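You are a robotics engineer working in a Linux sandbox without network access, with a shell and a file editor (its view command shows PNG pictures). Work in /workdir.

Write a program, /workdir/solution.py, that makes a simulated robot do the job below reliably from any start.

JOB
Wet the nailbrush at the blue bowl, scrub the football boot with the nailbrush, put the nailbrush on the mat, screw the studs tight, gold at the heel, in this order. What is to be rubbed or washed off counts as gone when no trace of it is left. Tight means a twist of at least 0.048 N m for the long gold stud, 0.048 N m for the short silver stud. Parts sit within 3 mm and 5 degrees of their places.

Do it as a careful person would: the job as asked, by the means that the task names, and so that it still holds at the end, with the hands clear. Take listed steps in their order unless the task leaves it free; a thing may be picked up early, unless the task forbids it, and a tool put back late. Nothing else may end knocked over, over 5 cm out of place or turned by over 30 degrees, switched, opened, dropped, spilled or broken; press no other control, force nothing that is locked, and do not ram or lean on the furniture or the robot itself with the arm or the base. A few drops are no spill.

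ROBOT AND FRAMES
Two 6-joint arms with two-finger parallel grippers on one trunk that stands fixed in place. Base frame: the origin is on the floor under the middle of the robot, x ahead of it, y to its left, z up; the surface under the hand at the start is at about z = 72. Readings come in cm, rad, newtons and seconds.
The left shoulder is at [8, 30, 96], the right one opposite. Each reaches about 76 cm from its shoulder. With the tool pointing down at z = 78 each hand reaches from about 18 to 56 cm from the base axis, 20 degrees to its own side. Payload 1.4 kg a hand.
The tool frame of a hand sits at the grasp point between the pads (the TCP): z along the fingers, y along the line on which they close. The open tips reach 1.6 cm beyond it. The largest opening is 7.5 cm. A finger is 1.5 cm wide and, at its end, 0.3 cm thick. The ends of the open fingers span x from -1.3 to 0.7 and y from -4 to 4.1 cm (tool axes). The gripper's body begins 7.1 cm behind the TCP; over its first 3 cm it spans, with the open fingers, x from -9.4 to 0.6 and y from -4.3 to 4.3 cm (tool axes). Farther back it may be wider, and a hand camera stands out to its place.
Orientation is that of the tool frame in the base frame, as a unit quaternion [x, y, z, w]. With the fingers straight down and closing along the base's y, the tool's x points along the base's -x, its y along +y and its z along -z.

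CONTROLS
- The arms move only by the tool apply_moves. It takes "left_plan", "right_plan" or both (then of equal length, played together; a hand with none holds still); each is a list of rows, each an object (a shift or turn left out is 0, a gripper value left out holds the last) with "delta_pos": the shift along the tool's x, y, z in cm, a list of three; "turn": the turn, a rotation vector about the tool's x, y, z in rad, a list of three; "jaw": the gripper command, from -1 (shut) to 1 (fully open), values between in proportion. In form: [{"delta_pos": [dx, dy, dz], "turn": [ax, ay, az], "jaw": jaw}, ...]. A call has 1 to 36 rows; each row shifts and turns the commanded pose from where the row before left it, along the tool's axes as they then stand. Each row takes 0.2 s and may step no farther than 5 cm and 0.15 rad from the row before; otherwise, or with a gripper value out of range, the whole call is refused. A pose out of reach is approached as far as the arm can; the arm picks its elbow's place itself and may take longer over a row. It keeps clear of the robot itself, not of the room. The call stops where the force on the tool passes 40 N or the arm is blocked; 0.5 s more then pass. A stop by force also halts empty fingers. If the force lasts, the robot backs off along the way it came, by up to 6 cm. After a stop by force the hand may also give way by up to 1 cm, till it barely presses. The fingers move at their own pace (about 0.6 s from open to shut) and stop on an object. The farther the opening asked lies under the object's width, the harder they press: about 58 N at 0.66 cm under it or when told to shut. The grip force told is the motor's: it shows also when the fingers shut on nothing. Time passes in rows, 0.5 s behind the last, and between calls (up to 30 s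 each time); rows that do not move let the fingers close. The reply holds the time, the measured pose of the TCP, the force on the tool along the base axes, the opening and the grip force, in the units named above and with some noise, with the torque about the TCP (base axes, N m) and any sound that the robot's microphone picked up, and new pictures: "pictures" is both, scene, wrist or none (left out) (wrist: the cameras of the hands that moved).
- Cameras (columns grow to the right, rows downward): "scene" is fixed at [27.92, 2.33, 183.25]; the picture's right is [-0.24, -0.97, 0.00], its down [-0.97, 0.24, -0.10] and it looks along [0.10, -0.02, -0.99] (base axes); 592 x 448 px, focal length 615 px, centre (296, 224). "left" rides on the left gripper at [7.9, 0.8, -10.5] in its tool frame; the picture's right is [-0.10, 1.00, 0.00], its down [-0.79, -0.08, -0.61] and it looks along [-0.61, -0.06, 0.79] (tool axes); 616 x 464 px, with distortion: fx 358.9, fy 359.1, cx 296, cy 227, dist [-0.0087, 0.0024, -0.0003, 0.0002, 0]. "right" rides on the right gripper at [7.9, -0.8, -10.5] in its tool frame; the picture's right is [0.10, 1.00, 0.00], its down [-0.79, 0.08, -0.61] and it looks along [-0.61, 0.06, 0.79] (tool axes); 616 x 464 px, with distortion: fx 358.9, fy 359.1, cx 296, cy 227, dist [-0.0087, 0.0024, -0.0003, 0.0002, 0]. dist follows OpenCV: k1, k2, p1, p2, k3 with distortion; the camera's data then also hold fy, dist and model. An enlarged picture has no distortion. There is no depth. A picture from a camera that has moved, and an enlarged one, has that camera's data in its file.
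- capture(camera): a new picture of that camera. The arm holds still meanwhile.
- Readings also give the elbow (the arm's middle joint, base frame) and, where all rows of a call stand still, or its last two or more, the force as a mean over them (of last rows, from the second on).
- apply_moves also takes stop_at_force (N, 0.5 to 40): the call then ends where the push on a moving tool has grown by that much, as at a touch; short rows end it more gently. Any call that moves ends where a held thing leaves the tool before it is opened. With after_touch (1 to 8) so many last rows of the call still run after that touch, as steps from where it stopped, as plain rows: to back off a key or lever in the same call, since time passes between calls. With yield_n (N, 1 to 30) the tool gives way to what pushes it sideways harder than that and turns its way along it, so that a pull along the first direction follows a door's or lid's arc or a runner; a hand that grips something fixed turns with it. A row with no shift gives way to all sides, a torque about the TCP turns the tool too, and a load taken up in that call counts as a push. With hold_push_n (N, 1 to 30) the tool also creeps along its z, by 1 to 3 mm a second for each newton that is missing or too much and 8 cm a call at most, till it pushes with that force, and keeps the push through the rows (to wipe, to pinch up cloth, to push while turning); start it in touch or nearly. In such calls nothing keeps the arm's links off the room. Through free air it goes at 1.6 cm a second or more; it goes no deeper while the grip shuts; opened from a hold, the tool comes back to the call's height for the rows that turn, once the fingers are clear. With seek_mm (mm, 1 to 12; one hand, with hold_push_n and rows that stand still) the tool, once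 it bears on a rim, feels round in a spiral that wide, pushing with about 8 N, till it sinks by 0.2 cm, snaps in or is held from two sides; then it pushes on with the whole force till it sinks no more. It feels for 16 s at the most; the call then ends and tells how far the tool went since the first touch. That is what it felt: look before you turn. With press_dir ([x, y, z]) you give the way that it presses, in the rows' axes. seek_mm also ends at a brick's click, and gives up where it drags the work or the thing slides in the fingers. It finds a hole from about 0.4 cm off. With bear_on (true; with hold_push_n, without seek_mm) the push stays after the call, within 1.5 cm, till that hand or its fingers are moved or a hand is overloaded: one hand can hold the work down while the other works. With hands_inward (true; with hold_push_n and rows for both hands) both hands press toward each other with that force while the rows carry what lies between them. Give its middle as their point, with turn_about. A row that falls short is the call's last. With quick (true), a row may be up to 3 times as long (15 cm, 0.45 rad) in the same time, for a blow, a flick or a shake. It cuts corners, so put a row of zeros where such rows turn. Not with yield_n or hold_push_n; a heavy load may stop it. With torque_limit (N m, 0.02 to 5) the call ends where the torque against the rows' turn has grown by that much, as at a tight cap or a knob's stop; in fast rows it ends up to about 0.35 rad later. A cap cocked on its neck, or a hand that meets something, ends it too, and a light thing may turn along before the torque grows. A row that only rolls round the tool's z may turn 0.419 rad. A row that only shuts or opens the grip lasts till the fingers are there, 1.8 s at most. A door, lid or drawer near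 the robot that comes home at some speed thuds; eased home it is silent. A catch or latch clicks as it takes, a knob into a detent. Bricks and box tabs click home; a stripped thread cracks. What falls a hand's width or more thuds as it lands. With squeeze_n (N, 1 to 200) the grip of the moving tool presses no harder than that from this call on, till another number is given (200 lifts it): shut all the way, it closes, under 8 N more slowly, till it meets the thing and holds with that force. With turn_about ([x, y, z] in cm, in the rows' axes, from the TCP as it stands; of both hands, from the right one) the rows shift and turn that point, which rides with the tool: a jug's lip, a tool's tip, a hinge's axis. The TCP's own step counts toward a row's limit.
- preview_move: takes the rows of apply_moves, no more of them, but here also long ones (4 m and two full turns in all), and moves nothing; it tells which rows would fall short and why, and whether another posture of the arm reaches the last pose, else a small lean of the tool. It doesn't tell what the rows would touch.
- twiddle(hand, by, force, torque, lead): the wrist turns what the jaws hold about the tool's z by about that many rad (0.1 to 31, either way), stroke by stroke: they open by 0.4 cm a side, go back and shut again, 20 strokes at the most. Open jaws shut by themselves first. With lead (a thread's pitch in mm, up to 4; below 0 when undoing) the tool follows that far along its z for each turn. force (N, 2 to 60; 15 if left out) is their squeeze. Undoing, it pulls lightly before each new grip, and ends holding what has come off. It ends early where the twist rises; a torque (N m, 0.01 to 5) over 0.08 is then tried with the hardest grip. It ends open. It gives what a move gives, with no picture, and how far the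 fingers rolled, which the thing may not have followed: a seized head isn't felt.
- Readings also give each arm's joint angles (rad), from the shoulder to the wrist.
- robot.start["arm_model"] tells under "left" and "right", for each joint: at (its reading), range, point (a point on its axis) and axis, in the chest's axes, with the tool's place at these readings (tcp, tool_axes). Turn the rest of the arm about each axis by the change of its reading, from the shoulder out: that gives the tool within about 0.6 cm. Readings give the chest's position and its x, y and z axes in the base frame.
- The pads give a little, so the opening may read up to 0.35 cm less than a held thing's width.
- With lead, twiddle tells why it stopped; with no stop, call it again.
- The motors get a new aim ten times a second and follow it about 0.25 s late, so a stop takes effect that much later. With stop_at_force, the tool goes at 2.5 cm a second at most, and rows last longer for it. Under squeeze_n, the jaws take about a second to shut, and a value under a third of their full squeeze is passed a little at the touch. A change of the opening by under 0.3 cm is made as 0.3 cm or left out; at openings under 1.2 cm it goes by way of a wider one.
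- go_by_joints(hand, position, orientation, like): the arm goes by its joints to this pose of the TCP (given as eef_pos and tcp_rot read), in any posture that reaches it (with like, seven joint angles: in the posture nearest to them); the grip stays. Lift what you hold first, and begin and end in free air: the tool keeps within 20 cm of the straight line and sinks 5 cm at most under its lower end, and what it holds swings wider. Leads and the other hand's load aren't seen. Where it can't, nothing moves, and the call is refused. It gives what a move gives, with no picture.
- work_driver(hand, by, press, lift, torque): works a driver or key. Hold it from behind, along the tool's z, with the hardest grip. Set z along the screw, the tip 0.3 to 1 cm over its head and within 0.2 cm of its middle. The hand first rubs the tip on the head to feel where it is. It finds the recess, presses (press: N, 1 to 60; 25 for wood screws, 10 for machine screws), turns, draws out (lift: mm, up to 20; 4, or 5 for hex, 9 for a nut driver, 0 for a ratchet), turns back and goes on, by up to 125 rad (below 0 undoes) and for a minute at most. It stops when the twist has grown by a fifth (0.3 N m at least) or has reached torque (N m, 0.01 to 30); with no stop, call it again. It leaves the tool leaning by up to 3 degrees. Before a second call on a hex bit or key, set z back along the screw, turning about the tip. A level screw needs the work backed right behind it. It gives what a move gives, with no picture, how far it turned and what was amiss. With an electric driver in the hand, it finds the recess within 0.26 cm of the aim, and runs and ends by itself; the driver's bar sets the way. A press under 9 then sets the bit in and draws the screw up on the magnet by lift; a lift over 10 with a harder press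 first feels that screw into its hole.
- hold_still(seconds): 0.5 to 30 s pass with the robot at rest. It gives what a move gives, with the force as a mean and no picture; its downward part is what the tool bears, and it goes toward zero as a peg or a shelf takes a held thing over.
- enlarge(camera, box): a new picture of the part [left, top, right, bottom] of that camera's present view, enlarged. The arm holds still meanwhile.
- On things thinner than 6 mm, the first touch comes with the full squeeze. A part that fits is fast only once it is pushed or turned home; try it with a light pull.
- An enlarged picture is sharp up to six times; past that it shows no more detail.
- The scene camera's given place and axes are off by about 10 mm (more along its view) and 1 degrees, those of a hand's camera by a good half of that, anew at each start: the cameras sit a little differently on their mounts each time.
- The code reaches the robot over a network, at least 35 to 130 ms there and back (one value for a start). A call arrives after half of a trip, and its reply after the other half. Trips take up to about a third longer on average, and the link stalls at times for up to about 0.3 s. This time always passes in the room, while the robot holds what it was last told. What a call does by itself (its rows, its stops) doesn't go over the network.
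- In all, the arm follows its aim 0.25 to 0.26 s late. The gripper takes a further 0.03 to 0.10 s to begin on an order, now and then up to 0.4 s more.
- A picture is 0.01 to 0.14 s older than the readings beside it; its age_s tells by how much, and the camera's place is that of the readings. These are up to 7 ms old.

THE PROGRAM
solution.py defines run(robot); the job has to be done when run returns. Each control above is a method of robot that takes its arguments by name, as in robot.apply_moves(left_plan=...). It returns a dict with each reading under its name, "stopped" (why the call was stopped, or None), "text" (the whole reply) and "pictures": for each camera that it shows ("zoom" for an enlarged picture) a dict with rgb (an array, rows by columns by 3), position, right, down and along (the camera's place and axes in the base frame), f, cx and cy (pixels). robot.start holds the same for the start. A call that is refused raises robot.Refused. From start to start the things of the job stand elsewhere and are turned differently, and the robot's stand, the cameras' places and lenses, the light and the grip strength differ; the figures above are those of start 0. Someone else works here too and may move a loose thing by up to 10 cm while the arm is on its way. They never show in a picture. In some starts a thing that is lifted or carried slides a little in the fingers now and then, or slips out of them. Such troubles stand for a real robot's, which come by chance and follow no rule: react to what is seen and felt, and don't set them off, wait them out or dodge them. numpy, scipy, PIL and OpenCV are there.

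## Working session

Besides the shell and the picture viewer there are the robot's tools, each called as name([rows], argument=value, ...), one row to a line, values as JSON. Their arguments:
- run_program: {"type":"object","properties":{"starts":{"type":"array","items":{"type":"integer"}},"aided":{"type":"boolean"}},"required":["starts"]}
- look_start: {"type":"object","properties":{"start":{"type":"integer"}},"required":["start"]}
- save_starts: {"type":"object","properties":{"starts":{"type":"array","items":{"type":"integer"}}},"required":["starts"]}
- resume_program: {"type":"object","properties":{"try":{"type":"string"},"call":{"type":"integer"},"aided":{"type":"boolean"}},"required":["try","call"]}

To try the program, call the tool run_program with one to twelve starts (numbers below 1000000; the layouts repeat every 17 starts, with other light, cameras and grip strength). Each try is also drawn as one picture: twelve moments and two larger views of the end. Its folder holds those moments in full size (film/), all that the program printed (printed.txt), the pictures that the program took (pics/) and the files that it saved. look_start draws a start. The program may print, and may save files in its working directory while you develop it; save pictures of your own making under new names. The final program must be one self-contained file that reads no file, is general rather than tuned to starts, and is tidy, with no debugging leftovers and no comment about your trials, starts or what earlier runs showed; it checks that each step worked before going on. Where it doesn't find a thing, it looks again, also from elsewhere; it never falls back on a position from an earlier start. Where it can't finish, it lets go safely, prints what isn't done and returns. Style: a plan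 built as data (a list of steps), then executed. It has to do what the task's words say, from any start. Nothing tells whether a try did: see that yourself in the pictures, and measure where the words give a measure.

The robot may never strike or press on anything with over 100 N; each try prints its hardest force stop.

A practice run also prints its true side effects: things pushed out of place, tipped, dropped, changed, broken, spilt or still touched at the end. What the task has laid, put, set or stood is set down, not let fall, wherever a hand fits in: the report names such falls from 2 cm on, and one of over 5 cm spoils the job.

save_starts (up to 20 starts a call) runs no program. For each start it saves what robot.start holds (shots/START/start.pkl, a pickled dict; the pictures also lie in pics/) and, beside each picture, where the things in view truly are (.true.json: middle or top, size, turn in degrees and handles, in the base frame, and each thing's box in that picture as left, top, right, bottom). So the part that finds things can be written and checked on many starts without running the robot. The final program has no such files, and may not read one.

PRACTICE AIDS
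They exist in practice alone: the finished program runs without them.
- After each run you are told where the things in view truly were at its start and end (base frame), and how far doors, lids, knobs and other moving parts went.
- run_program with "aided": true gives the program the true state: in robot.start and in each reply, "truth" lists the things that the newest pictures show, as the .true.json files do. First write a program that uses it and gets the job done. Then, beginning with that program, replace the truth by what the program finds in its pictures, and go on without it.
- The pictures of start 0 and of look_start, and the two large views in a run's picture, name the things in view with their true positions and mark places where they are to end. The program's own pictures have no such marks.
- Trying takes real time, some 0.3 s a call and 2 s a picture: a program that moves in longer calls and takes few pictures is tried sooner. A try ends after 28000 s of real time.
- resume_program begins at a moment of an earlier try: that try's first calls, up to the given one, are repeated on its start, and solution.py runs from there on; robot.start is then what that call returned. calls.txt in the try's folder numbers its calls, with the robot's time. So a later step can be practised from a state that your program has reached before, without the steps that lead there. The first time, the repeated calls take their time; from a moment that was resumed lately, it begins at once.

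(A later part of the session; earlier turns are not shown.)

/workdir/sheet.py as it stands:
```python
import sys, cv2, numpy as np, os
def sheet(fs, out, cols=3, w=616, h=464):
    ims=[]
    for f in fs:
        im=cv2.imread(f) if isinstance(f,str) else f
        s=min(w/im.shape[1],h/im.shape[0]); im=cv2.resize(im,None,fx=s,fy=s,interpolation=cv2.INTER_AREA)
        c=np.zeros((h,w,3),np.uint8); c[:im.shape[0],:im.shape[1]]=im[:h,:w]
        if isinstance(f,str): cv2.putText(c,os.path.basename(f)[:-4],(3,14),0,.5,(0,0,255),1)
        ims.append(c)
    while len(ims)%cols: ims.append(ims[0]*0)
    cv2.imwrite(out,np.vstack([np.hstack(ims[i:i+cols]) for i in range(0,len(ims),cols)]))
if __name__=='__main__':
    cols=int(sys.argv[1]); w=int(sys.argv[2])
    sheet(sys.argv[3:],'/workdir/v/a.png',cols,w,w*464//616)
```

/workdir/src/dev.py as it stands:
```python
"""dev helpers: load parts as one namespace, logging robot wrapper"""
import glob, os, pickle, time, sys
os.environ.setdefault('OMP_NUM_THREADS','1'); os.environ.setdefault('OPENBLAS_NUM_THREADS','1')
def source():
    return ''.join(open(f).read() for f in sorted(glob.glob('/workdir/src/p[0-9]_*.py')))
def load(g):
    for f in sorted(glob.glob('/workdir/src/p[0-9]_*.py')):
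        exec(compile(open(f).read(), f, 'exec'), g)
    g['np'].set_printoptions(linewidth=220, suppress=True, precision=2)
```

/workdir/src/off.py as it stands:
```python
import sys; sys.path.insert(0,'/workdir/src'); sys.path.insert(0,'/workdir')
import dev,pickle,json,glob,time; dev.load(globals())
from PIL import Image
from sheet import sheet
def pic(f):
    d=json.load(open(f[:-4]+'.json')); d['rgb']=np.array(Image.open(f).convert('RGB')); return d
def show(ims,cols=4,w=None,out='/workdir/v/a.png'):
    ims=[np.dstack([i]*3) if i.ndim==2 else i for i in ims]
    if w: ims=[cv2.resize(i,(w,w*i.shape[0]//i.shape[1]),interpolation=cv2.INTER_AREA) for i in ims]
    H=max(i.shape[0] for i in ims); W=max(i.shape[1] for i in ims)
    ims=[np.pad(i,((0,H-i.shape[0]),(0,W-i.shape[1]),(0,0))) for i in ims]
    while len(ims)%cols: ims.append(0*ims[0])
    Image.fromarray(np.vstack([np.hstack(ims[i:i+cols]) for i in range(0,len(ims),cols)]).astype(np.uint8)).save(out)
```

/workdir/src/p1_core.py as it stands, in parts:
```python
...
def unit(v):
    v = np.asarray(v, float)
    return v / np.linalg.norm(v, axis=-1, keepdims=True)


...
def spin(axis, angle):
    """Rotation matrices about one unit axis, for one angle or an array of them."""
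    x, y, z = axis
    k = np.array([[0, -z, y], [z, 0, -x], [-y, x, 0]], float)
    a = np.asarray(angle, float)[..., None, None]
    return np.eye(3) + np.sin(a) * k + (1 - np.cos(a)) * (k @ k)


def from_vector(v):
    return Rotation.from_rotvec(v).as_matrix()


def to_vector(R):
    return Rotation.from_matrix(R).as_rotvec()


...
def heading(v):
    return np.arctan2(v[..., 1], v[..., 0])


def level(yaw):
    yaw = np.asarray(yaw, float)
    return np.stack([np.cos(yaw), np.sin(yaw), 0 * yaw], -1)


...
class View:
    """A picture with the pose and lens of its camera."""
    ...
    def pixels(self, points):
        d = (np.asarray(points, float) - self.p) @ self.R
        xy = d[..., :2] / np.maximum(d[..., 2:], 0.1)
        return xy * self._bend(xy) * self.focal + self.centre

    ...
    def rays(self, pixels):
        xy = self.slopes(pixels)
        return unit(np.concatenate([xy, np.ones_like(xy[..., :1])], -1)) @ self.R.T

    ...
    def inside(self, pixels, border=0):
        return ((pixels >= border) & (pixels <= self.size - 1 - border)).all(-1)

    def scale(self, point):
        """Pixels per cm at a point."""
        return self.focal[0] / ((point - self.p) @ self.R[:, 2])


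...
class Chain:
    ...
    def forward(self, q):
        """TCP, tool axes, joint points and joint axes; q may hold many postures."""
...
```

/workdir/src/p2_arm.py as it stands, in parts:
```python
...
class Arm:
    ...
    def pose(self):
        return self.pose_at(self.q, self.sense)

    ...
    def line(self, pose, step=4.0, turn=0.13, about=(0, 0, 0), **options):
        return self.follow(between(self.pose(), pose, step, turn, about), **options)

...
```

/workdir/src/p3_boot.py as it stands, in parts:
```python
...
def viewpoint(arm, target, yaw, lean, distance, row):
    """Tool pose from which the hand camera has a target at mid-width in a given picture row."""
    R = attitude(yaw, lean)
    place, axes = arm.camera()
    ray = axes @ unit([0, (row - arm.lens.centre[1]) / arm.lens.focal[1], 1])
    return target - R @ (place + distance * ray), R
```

View /workdir/v/a.png

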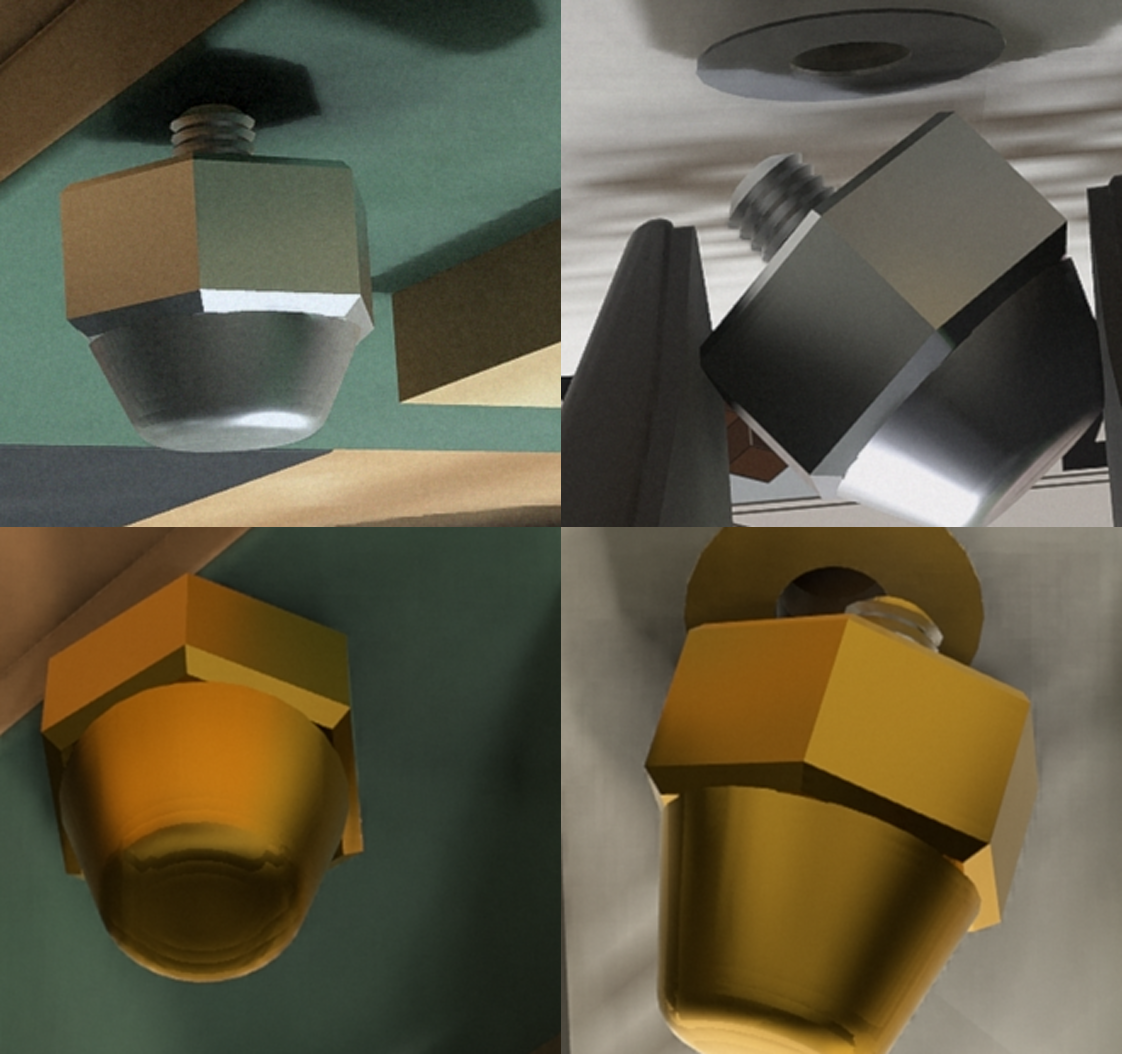

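```bash
cd /workdir
cat > src/p4_stud.py <<'E'


# ---------------------------------------------------------------- a stud and its outline

FLATS = 1.7                               # across the flats
CORNER = FLATS / np.sqrt(3)
HEX = np.array([0.03, 0.72, 0.8])         # heights: foot of the flats, their top, foot of the cone
PIN, PIN_RADIUS = 0.5, 0.24
CONES = {"gold": np.array([0.78, 0.38, 1.9, 0.15]),      # foot radius, tip radius, height, rounding
         "silver": np.array([0.78, 0.42, 1.5, 0.15])}
HEX_NORMALS = level((np.arange(6) + 0.5) * np.pi / 3)


def hidden(points, eye, solid):
    """Which points a convex solid (plane normals, offsets) hides from the eye."""
    normals, offsets = solid
    outside, rate = points @ normals.T - offsets, (eye - points) @ normals.T
    t = -outside / np.where(abs(rate) < 1e-9, 1e-9, rate)
    return np.where(rate < 0, t, 0).max(1).clip(0) < np.where(rate >= 0, t, 1).min(1).clip(None, 1)


class Stud:
    """A stud's pose: p is the middle of the hexagon's underside, z runs up the cone, x to a corner."""

    def __init__(self, kind, p, R):
        self.kind, self.p, self.R = kind, np.array(p, float), R
        self.score = 0.0

    @property
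    def axis(self):
        return self.R[:, 2]

    @property
    def middle(self):
        return self.p + 0.4 * self.axis

    @property
    def tip(self):
        return self.p - PIN * self.axis

    @property
    def tilt(self):
        return np.arccos(np.clip(self.axis[2], -1, 1))

    def carried(self, pose):
        return Stud(self.kind, pose[0] + pose[1] @ self.p, pose[1] @ self.R)

    def seen_from(self, pose):
        return Stud(self.kind, (self.p - pose[0]) @ pose[1], pose[1].T @ self.R)

    def hull(self):
        _, tip, height, rounding = CONES[self.kind]
        ring = level(np.arange(12) * np.pi / 6)
        return self.p + np.vstack([ring[::2] * CORNER, ring[::2] * CORNER + HEX[1] * UP, ring * PIN_RADIUS - PIN * UP,
                                   ring * (tip + rounding) + (height - 0.06) * UP]) @ self.R.T

    def edges(self, eye, count=6):
        """Points, directions and lengths of the edges that show from a viewpoint."""
        foot, tip, height, rounding = CONES[self.kind]
        eye = (eye - self.p) @ self.R
        t = ((np.arange(count) + 0.5) / count)[:, None]
        parts = []

        def segment(a, b, worth=1.0):
            parts.append((a + (0.08 + 0.84 * t) * (b - a), np.tile(unit(b - a), (count, 1)),
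                          np.full(count, worth * np.linalg.norm(b - a) / count)))

        def arc(points, around, radius, keep, worth=1.0):
            parts.append((points[keep], np.cross(UP, around)[keep],
                          np.full(keep.sum(), worth * 2 * np.pi * radius / len(around))))

        corners = level(np.arange(7) * np.pi / 3) * CORNER
        facing = HEX_NORMALS @ eye > FLATS / 2
        for i in range(6):
            if facing[i] or facing[i - 1]:
                segment(corners[i] + HEX[0] * UP, corners[i] + HEX[1] * UP)
            if facing[i] or eye[2] < 0:
                segment(corners[i] + HEX[0] * UP, corners[i + 1] + HEX[0] * UP)
            if facing[i] or HEX_NORMALS[i] @ eye + eye[2] > 1.6:
                segment(corners[i] + HEX[1] * UP, corners[i + 1] + HEX[1] * UP)

        slope = np.arctan2(foot - tip - rounding, height - rounding - HEX[2])
        bend = tip * np.array([1, 0, 0]) + (height - rounding) * UP
        around = level((np.arange(5 * count) + 0.5) * 2 * np.pi / (5 * count))
        ray = unit(eye - HEX[2] * UP)
        away, side = np.hypot(*ray[:2]) + 1e-9, heading(ray)
        cosine = -np.tan(slope) * ray[2] / away
        for sign in (-1, 1):
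            if abs(cosine) < 1:
                out = level(side + sign * np.arccos(cosine))
                segment(out * foot + HEX[2] * UP,
                        out * (tip + rounding * np.cos(slope)) + (bend[2] + rounding * np.sin(slope)) * UP)
            out = level(side + sign * np.pi / 2) * PIN_RADIUS
            segment(out, out - (PIN - 0.06) * UP)
        rise = np.arctan(-(around @ ray) / (ray[2] + 1e-9))[:, None]
        arc(around * (tip + rounding * np.cos(rise)) + UP * (bend[2] + rounding * np.sin(rise)),
            around, tip + rounding, rise[:, 0] > slope)
        arc(around * foot + HEX[2] * UP, around, foot, (around @ ray) * np.cos(slope) + ray[2] * np.sin(slope) > 0.1, 0.5)
        arc(around * (PIN_RADIUS - 0.03) - (PIN - 0.02) * UP, around, PIN_RADIUS, (around @ ray) * ray[2] > 0.05)

        points, along, length = (np.concatenate(x) for x in zip(*parts))
        sides = around[::max(1, count // 3)] * np.cos(slope) + UP * np.sin(slope)
        body = (np.vstack([HEX_NORMALS, UP, -UP]), np.r_[[FLATS / 2] * 6, HEX[1], -HEX[0]] - 0.02)
        cone = (np.vstack([sides, UP, -UP]),
                np.r_[[foot * np.cos(slope) + HEX[2] * np.sin(slope)] * len(sides), height - 0.06, -HEX[1]] - 0.05)
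        keep = ~hidden(points, eye, body) & ~hidden(points, eye, cone)
        length = length * np.linalg.norm(np.cross(along, ray), axis=1)
        return self.p + points[keep] @ self.R.T, along[keep] @ self.R.T, length[keep]


class Sketch:
    """A close picture prepared for finding edges near a point; `solids` may hide parts of it."""

    def __init__(self, view, point, solids=()):
        self.view, self.solids = view, solids
        self.scale = view.scale(point)
        self.tone = np.log(view.rgb.astype(np.float32) + 14)
        self.blurred = {}

    def image(self, blur):
        if blur not in self.blurred:
            self.blurred[blur] = cv2.GaussianBlur(self.tone, (0, 0), max(0.7, blur * self.scale))
        return self.blurred[blur]

    def visible(self, points):
        keep = self.view.inside(self.view.pixels(points), 3)
        for solid in self.solids:
            keep &= ~hidden(points, self.view.p, solid)
        return keep

    def offsets(self, points, along, reach):
        """Across each edge: its direction, how far the nearest clear edge lies, and how clear that is."""
        across = unit(np.cross(points - self.view.p, along))
        s = np.linspace(-1.2, 1.2, 25) * reach
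        strip = points[:, None, None] + s[:, None, None] * across[:, None, None] \
            + np.array([-0.05, 0, 0.05])[:, None] * along[:, None, None]
        at = self.view.pixels(strip).reshape(len(points), -1, 2).astype(np.float32)
        tone = cv2.remap(self.image(reach / 10), at[..., 0], at[..., 1], cv2.INTER_LINEAR, borderMode=cv2.BORDER_REPLICATE)
        tone = tone.reshape(len(points), 25, 3, 3)
        jump = np.linalg.norm((tone[:, 4:] - tone[:, :-4]).mean(2), axis=2)
        peak = (jump[:, 1:-1] >= jump[:, :-2]) & (jump[:, 1:-1] >= jump[:, 2:])
        clear = jump[:, 1:-1] / (jump[:, 1:-1] + 0.2) * peak
        i = (clear * np.exp(-0.8 * (s[3:-3] / reach) ** 2)).argmax(1)
        rows = np.arange(len(points))
        a, b, c = (jump[rows, i + k] for k in range(3))
        fine = np.clip(0.5 * (a - c) / np.minimum(a - 2 * b + c, -1e-6), -0.5, 0.5)
        return across, s[3:-3][i] + fine * (s[1] - s[0]), clear[rows, i]


def refine(stud, sketches, reaches=(0.25, 0.25, 0.15, 0.15, 0.08, 0.08, 0.05, 0.05), loose=(0.3, 0.3)):
    """Move a stud's model onto the edges in the pictures; `loose` is the doubt (cm, rad) of the guess."""
    guess, stud = stud, Stud(stud.kind, stud.p, stud.R)
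    prior = np.repeat(1 / np.square(loose), 3)
    for reach in reaches:
        H = np.diag(prior)
        g = prior * np.r_[guess.middle - stud.middle, to_vector(guess.R @ stud.R.T)]
        support = total = 0.0
        for sketch in sketches:
            points, along, length = stud.edges(sketch.view.p)
            keep = sketch.visible(points)
            if keep.sum() > 5:
                across, offset, clear = sketch.offsets(points[keep], along[keep], reach)
                fit = length[keep] * clear / (1 + (offset / (0.35 * reach)) ** 2)
                J = np.hstack([across, np.cross(points[keep] - stud.middle, across)])
                weight = fit * 60 / reach ** 2
                H, g = H + (J.T * weight) @ J, g + (J.T * weight) @ offset
                support, total = support + fit.sum(), total + length[keep].sum()
        step = np.linalg.solve(H, g)
        middle, stud.R = stud.middle + step[:3], from_vector(step[3:]) @ stud.R
        stud.p = middle - 0.4 * stud.axis
    stud.score = support / (total + 2.0)
    return stud


def resting_poses(kind):
    """The ways in which a stud can lie on level ground, at every heading."""
    on_cone = 109 if kind == "gold" else 120
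    for tilt, roll, span in ((0, 0, 60), (180, 0, 60), (35, 0, 360), (42, 30, 360), (90, 30, 360),
                             (on_cone, 30, 360), (on_cone + 7, 0, 360)):
        for yaw in np.arange(0, span, 15):
            stud = Stud(kind, np.zeros(3), spin(UP, yaw * DEG) @ spin((0, 1, 0), tilt * DEG) @ spin(UP, roll * DEG))
            stud.p = -stud.middle * [1, 1, 0] - stud.hull()[:, 2].min() * UP
            yield stud


def recognise(sketch, guesses, span=0.9, keep=8):
    """The guesses that fit a picture best, each slid across the view by up to `span` cm."""
    view, grid = sketch.view, 16.0
    shrink = grid / sketch.scale
    tone = cv2.resize(sketch.image(0.025), None, fx=shrink * 2, fy=shrink * 2, interpolation=cv2.INTER_AREA)
    gx, gy = cv2.Sobel(tone, -1, 1, 0) / 4, cv2.Sobel(tone, -1, 0, 1) / 4
    maps, reach = [], int(span * grid)
    for angle in np.arange(12) * np.pi / 12:
        across = np.linalg.norm(gy * np.cos(angle) - gx * np.sin(angle), axis=2)
        along = np.linalg.norm(gx * np.cos(angle) + gy * np.sin(angle), axis=2)
        clear = np.clip(across - 1.5 * along, 0, None)
        clear = cv2.dilate(cv2.blur(clear / (clear + 0.15), (3, 3)), np.ones((3, 3)))
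        maps.append(np.pad(cv2.resize(clear, None, fx=0.5, fy=0.5, interpolation=cv2.INTER_AREA), reach))
    windows = np.lib.stride_tricks.sliding_window_view(np.array(maps), (2 * reach + 1,) * 2, (1, 2))
    found = []
    for stud in guesses:
        points, along, length = stud.edges(view.p, 4)
        at = view.pixels(points)
        bins = np.round(heading(view.pixels(points + 0.05 * along) - at) * 12 / np.pi).astype(int) % 12
        u, v = np.clip(np.round((at + 0.5) * shrink - 0.5).astype(int), 0, np.array(windows.shape[2:0:-1]) - 1).T
        length = length * sketch.visible(points)
        score = np.tensordot(length, windows[bins, v, u], 1) / (length.sum() + 4)
        row, column = np.unravel_index(score.argmax(), score.shape)
        moved = Stud(stud.kind, stud.p + view.R[:, :2] @ [column - reach, row - reach] / grid, stud.R)
        moved.score = score.max()
        found.append(moved)
    return sorted(found, key=lambda s: -s.score)[:keep]
E
cat >> src/off.py <<'E'
def draw(view,stud,sk=None,crop=1.7,size=380):
    P,A,L=stud.edges(view.p)
    if sk is not None: k=sk.visible(P); P,A=P[k],A[k]
    c=view.pixels(stud.middle); s=view.scale(stud.middle)*crop; z=size/2/s
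    M=np.array([[z,0,size/2-z*c[0]],[0,z,size/2-z*c[1]]])
    im=cv2.warpAffine((255*(view.rgb/255)**.7).astype(np.uint8),M,(size,size),flags=cv2.INTER_CUBIC)
    for a,b in zip(view.pixels(P-.03*A),view.pixels(P+.03*A)):
        cv2.line(im,tuple(((M@[*a,1])*16).astype(int)),tuple(((M@[*b,1])*16).astype(int)),(255,0,255),1,cv2.LINE_AA,4)
    cv2.putText(im,'%s %.2f t%.0f'%(stud.kind[0],stud.score,stud.tilt/DEG),(2,13),0,.45,(255,0,0),1)
    return im
E
cat > /tmp/g8.py <<'E'
exec(open('/workdir/src/off.py').read())
items=[('008_start18',24,'silver'),('008_start18',30,'silver'),('008_start35',22,'silver'),('008_start35',28,'silver'),('009_start52',32,'silver'),('009_start18',31,'silver'),
('009_start35',31,'gold'),('009_start1',30,'gold'),('009_start35',72,'gold'),('009_start35',97,'gold'),('009_start35',58,'gold'),('009_start52',49,'silver')]
ims=[];fits=[]
for d,n,kind in items:
    v=View(pic(f'runs/{d}/pics/{n:03d}_zoom.png'))
    c=v.p+v.rays(v.size/2)*v.focal[0]/616*(5 if n>40 else 6)/ (v.rays(v.size/2)@v.R[:,2])
    t=time.process_time()
    sk=Sketch(v,c); G=[Stud(kind,c+s.p-s.middle,s.R) for s in resting_poses(kind) if s.tilt<1]
    best=max((refine(s,[sk],loose=(1,.3)) for s in recognise(sk,G,keep=4)),key=lambda s:s.score)
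    print(d,n,round(time.process_time()-t,2),best.score,best.tilt/DEG,best.middle-c); ims.append(draw(v,best)); fits.append((v,best))
show(ims,4); pickle.dump([(v.__dict__,b.__dict__) for v,b in fits],open('/tmp/fits.pkl','wb'))
E
python3 /tmp/g8.py
```

```text
008_start18 24 0.14 0.3493566899980508 4.8922827249847405 [-0.09 -0.59  0.  ]
008_start18 30 0.13 0.36284088696225236 4.909200196266288 [-0.2  -0.52 -0.01]
008_start35 22 0.12 0.44422307897211644 2.901031028155455 [-0.3  -0.4   0.13]
008_start35 28 0.12 0.5009476343446014 3.2823798550677195 [-0.3  -0.42  0.06]
009_start52 32 0.13 0.2795684626255384 0.5478904172175798 [-0.42 -0.04  0.37]
009_start18 31 0.13 0.3568988556011535 4.825660967430723 [-0.56 -0.34  0.32]
009_start35 31 0.13 0.4993207649386519 3.608037231082993 [-0.4  -0.26  0.  ]
009_start1 30 0.13 0.4464860133200318 5.14004131200629 [-0.38 -0.3  -0.13]
009_start35 72 0.14 0.45524025493796755 37.882218569031075 [ 0.15 -0.19 -0.28]
009_start35 97 0.14 0.4751857766881126 1.5791205011510596 [-0.17  0.08 -0.26]
009_start35 58 0.13 0.4176265336818349 39.06980802320276 [ 0.18  0.04 -0.46]
009_start52 49 0.14 0.36223298423132294 39.83787781763529 [0.28 0.15 0.29]
```

View /workdir/v/a.png

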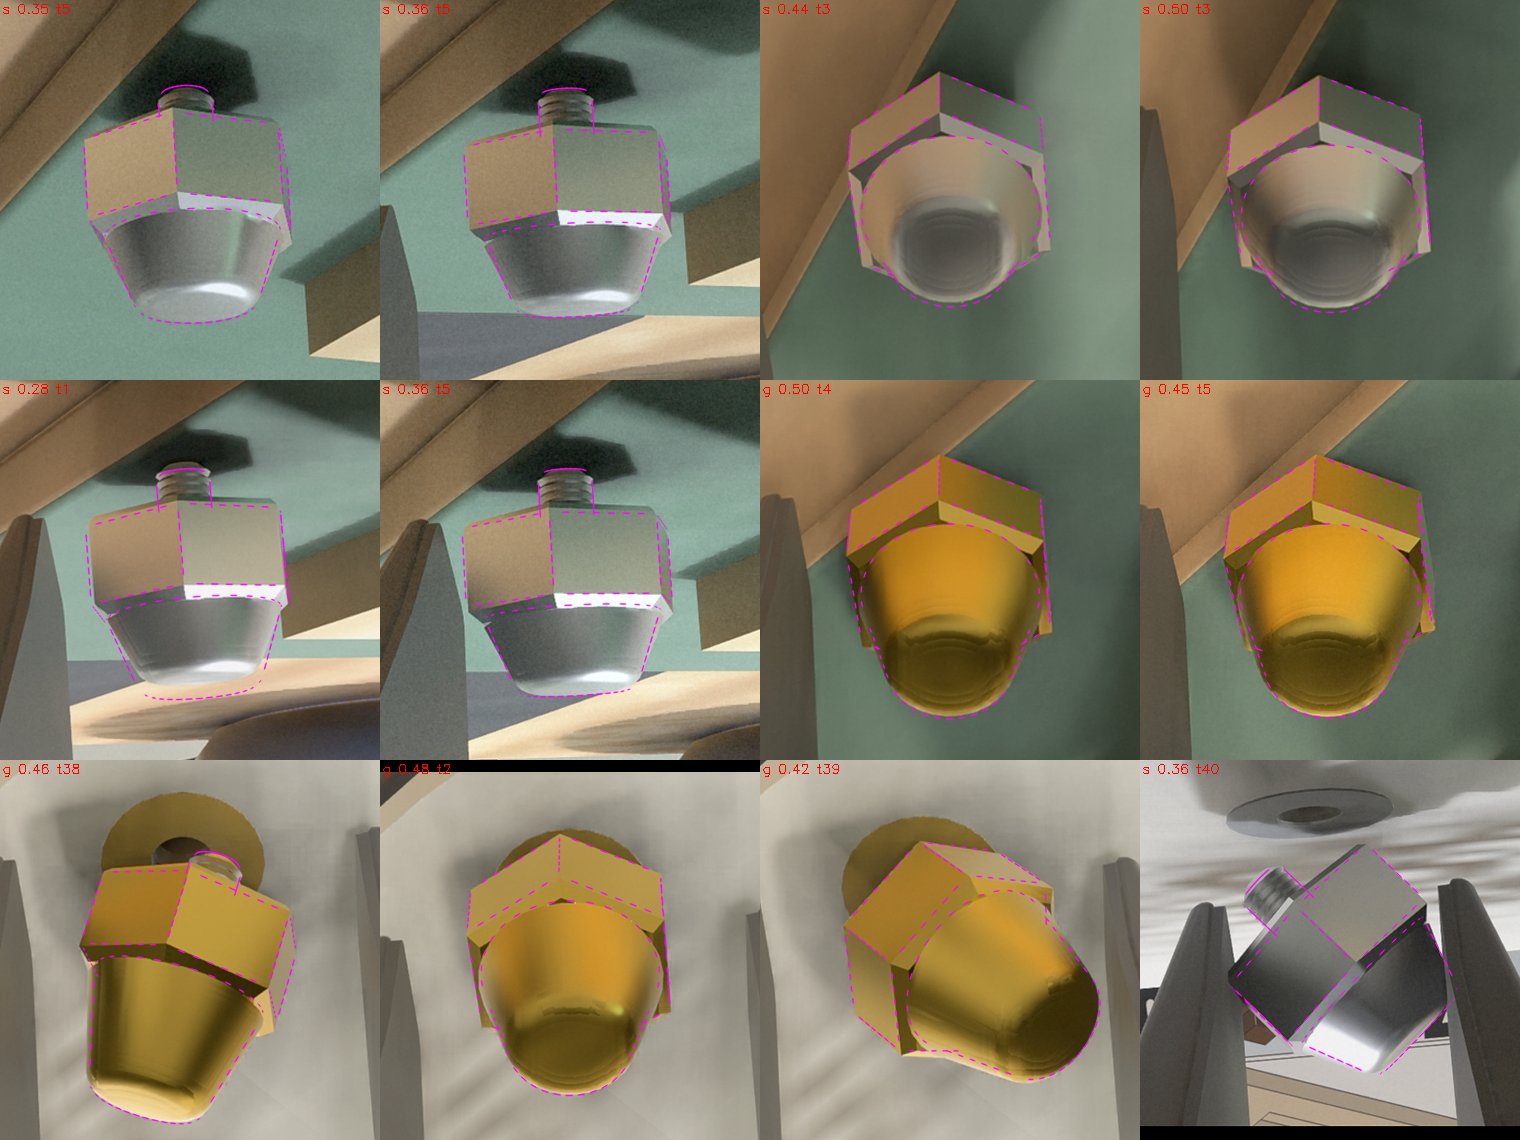

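```bash
cd /workdir && python3 - <<'E'
s=open('src/p4_stud.py').read()
a=s.index("        corners = level(np.arange(7)"); b=s.index("        slope = np.arctan2(foot")
s=s[:a]+'''        corners = level(np.arange(7) * np.pi / 3)
        rings = [corners * radius + z * UP for radius, z in zip(HEX_RADII, HEX)]
        facing = [np.full(6, eye[2] < 0)]
        for low, high in zip(rings, rings[1:]):
            facing.append((np.cross(low[1:] - low[:-1], (high - low)[:-1]) * (eye - low[:-1])).sum(1) > 0)
        facing.append(np.full(6, eye[2] > HEX[3]))
        for i in range(6):
            if facing[2][i] or facing[2][i - 1]:
                segment(rings[1][i], rings[2][i])
            for k, ring in enumerate(rings):
                if facing[k][i] or facing[k + 1][i]:
                    segment(ring[i], ring[i + 1], 0.5 if facing[k][i] and facing[k + 1][i] and k != 2 else 1.0)

'''+s[b:]
s=s.replace('HEX = np.array([0.03, 0.72, 0.8])         # heights: foot of the flats, their top, foot of the cone','HEX = np.array([0, 0.04, 0.8, 0.9])        # heights of the underside, the flats\' two ends and the cone\'s foot\nHEX_RADII = np.array([0.93, CORNER, CORNER, 0.88])')
s=s.replace("HEX[2]","HEX[3]").replace("HEX[1]","HEX[2]").replace("HEX[0]","HEX[1]").replace("PIN, PIN_RADIUS = 0.5, 0.24","PIN, PIN_RADIUS = 0.5, 0.24")
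open('src/p4_stud.py','w').write(s)
E
cat > /tmp/g9.py <<'E'
exec(open('/workdir/src/off.py').read())
F=[]
for vd,sd in pickle.load(open('/tmp/fits.pkl','rb')):
    v=View.__new__(View); v.__dict__=vd; s=Stud(sd['kind'],sd['p'],sd['R']); F.append([v,s,Sketch(v,s.middle)])
def setp(x):
    global PIN,PIN_RADIUS
    HEX[1:]=x[:3]; HEX_RADII[0],HEX_RADII[3]=x[3:5]; PIN,PIN_RADIUS=x[5:7]
    CONES['gold'][:]=x[7:11]; CONES['silver'][:]=x[11:15]
def total(x,keep=False,re=(.06,.04,.04)):
    setp(x); t=0
    for f in F:
        s=refine(f[1],[f[2]],re,loose=(1,.3)); t+=s.score
        if keep: f[1]=s
    return t/len(F)
x=np.array([.04,.8,.9,.93,.88,.5,.24,.78,.38,1.9,.15,.78,.42,1.5,.15])
total(x,True,(.15,.1,.1,.06,.06)); 
for step in (.04,.03,.02,.02,.01,.01):
    best=total(x,True)
    for i in range(len(x)):
        for sg in (1,-1):
            y=x.copy(); y[i]+=sg*step
            if y[0]<.01 or y[2]-y[1]<.02: continue
            t=total(y)
            if t>best: x=y; best=total(x,True); break
    print(step,round(best,3),np.round(x,3).tolist())
total(x,True); show([draw(f[0],f[1]) for f in F],4); print([round(f[1].tilt/DEG,1) for f in F])
pickle.dump([(v.__dict__,b.__dict__) for v,b,_ in F],open('/tmp/fits.pkl','wb'))
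E
python3 /tmp/g9.py
```

```text
0.04 0.463 [0.08, 0.8, 0.9, 0.93, 0.92, 0.46, 0.24, 0.82, 0.38, 1.9, 0.19, 0.82, 0.42, 1.5, 0.19]
0.03 0.485 [0.05, 0.8, 0.9, 0.96, 0.92, 0.49, 0.24, 0.79, 0.38, 1.9, 0.19, 0.79, 0.39, 1.5, 0.22]
0.02 0.495 [0.05, 0.8, 0.9, 0.94, 0.92, 0.51, 0.22, 0.81, 0.36, 1.9, 0.21, 0.81, 0.39, 1.5, 0.2]
0.02 0.495 [0.05, 0.8, 0.9, 0.94, 0.92, 0.51, 0.24, 0.81, 0.36, 1.9, 0.21, 0.81, 0.39, 1.5, 0.2]
0.01 0.5 [0.05, 0.8, 0.9, 0.95, 0.92, 0.51, 0.24, 0.8, 0.36, 1.9, 0.21, 0.8, 0.4, 1.49, 0.19]
0.01 0.5 [0.05, 0.8, 0.9, 0.96, 0.92, 0.51, 0.25, 0.8, 0.36, 1.9, 0.21, 0.8, 0.41, 1.49, 0.19]
[np.float64(0.8), np.float64(0.7), np.float64(2.5), np.float64(2.8), np.float64(0.3), np.float64(0.6), np.float64(2.8), np.float64(3.0), np.float64(33.0), np.float64(2.2), np.float64(35.6), np.float64(38.0)]
```

View /workdir/v/a.png

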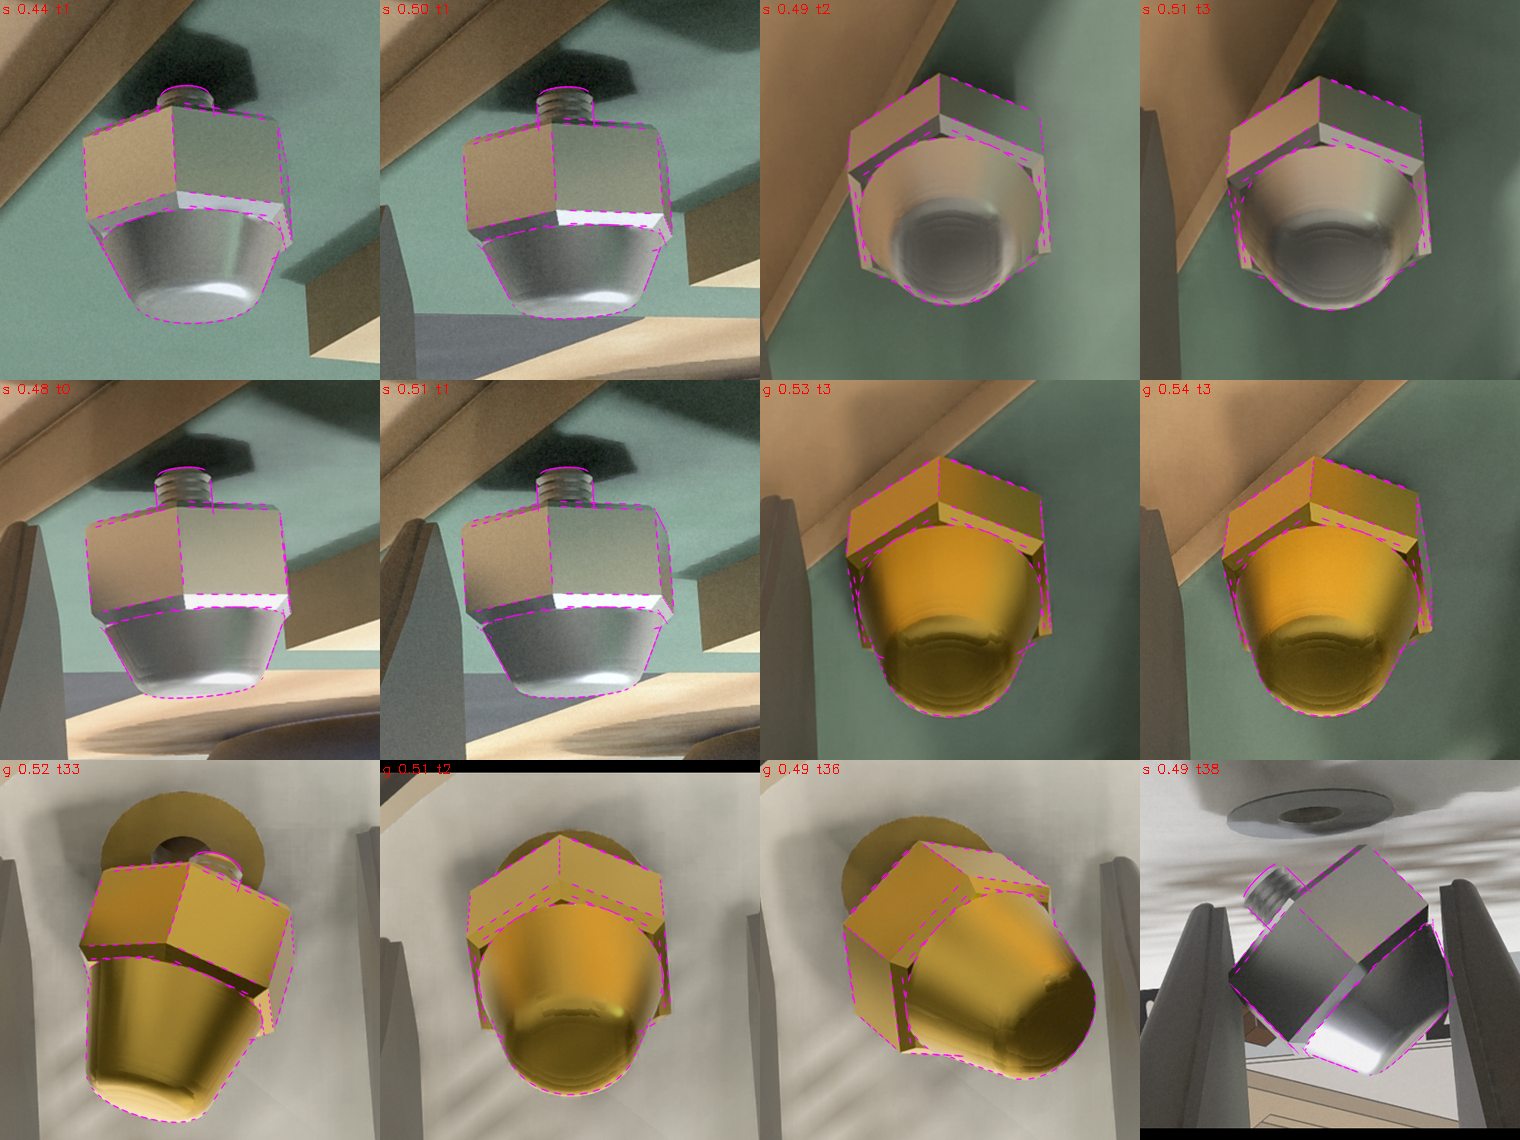

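```bash
cd /workdir && python3 - <<'E'
s=open('src/p4_stud.py').read()
s=s.replace("[0, 0.04, 0.8, 0.9]","[0, 0.05, 0.8, 0.9]").replace("[0.93, CORNER, CORNER, 0.88]","[0.94, CORNER, CORNER, 0.88]").replace("0.5, 0.24","0.5, 0.245").replace("[0.78, 0.38, 1.9, 0.15]","[0.8, 0.36, 1.9, 0.21]").replace("[0.78, 0.42, 1.5, 0.15]","[0.8, 0.4, 1.5, 0.19]")
open('src/p4_stud.py','w').write(s)
E
cat > /tmp/g10.py <<'E'
exec(open('/workdir/src/off.py').read())
LAY=pickle.load(open('layouts.pkl','rb'))
def box(im,v,lo,hi,T=(np.zeros(3),np.eye(3)),col=(255,0,255)):
    C=np.array(list(itertools.product(*zip(lo,hi))),float); P=v.pixels(T[0]+C@T[1].T)*2
    for i in range(8):
        for b in (1,2,4):
            if not i&b: cv2.line(im,tuple(P[i].astype(int)),tuple(P[i|b].astype(int)),col,1,cv2.LINE_AA)
ims=[]
for s in (12,7,4,1):
    class R: pass
    R.start=pickle.load(open(f'shots/{s}/start.pkl','rb')); v=View(R.start['pictures']['scene'])
    im=cv2.resize((255*(v.rgb/255)**.55).astype(np.uint8),None,fx=2,fy=2,interpolation=cv2.INTER_CUBIC)
    b=np.array([t for t in LAY[s] if 'boot' in t['name']][0]['centre'])*[1,1,0]
    box(im,v,(-14,-42,84),(15,42,89)); box(im,v,b+(-5.5,-12.5,72.9),b+(5.5,12.5,74),col=(0,255,255))
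    for side in ('left','right'):
        a=Arm(R,side); p,Rr,P,A=a.chain.forward(a.q)
        box(im,v,(-9.4,-4.3,-10.1),(.6,4.3,-5.1),(p,Rr),(255,255,0))
        for c,r in zip(P,(5,5,6,5,4.5,3.5)): cv2.circle(im,tuple((v.pixels(c)*2).astype(int)),int(2*r*v.scale(c)),(0,255,0),1)
    ims.append(im)
print(P,p,[t for t in LAY[s] if 'last' in t['name'] or 'boot' in t['name']])
show(ims,2,780)
E
python3 /tmp/g10.py
```

```text
[[  6.01 -29.99  91.93]
 [  8.01 -30.    96.02]
 [ 19.84 -30.06 119.62]
 [ 44.02 -30.2  112.45]
 [ 48.01 -30.23 105.07]
 [ 44.08 -30.16 101.52]] [ 39.75 -30.03  88.4 ] [{'name': 'football boot', 'centre': [50.0, 14.0, 82.0], 'size': [27.0, 10.3, 8.9], 'yaw': -90.0, 'tilt': 0, 'foot_top_z': [77.5, 86.4], 'box': [293, 296, 473, 389]}, {'name': 'iron shoe last', 'centre': [50.0, 14.0, 79.0], 'size': [25.0, 11.0, 12.2], 'yaw': -90.0, 'tilt': 0, 'foot_top_z': [72.9, 85.1], 'box': [296, 342, 451, 415]}]
```

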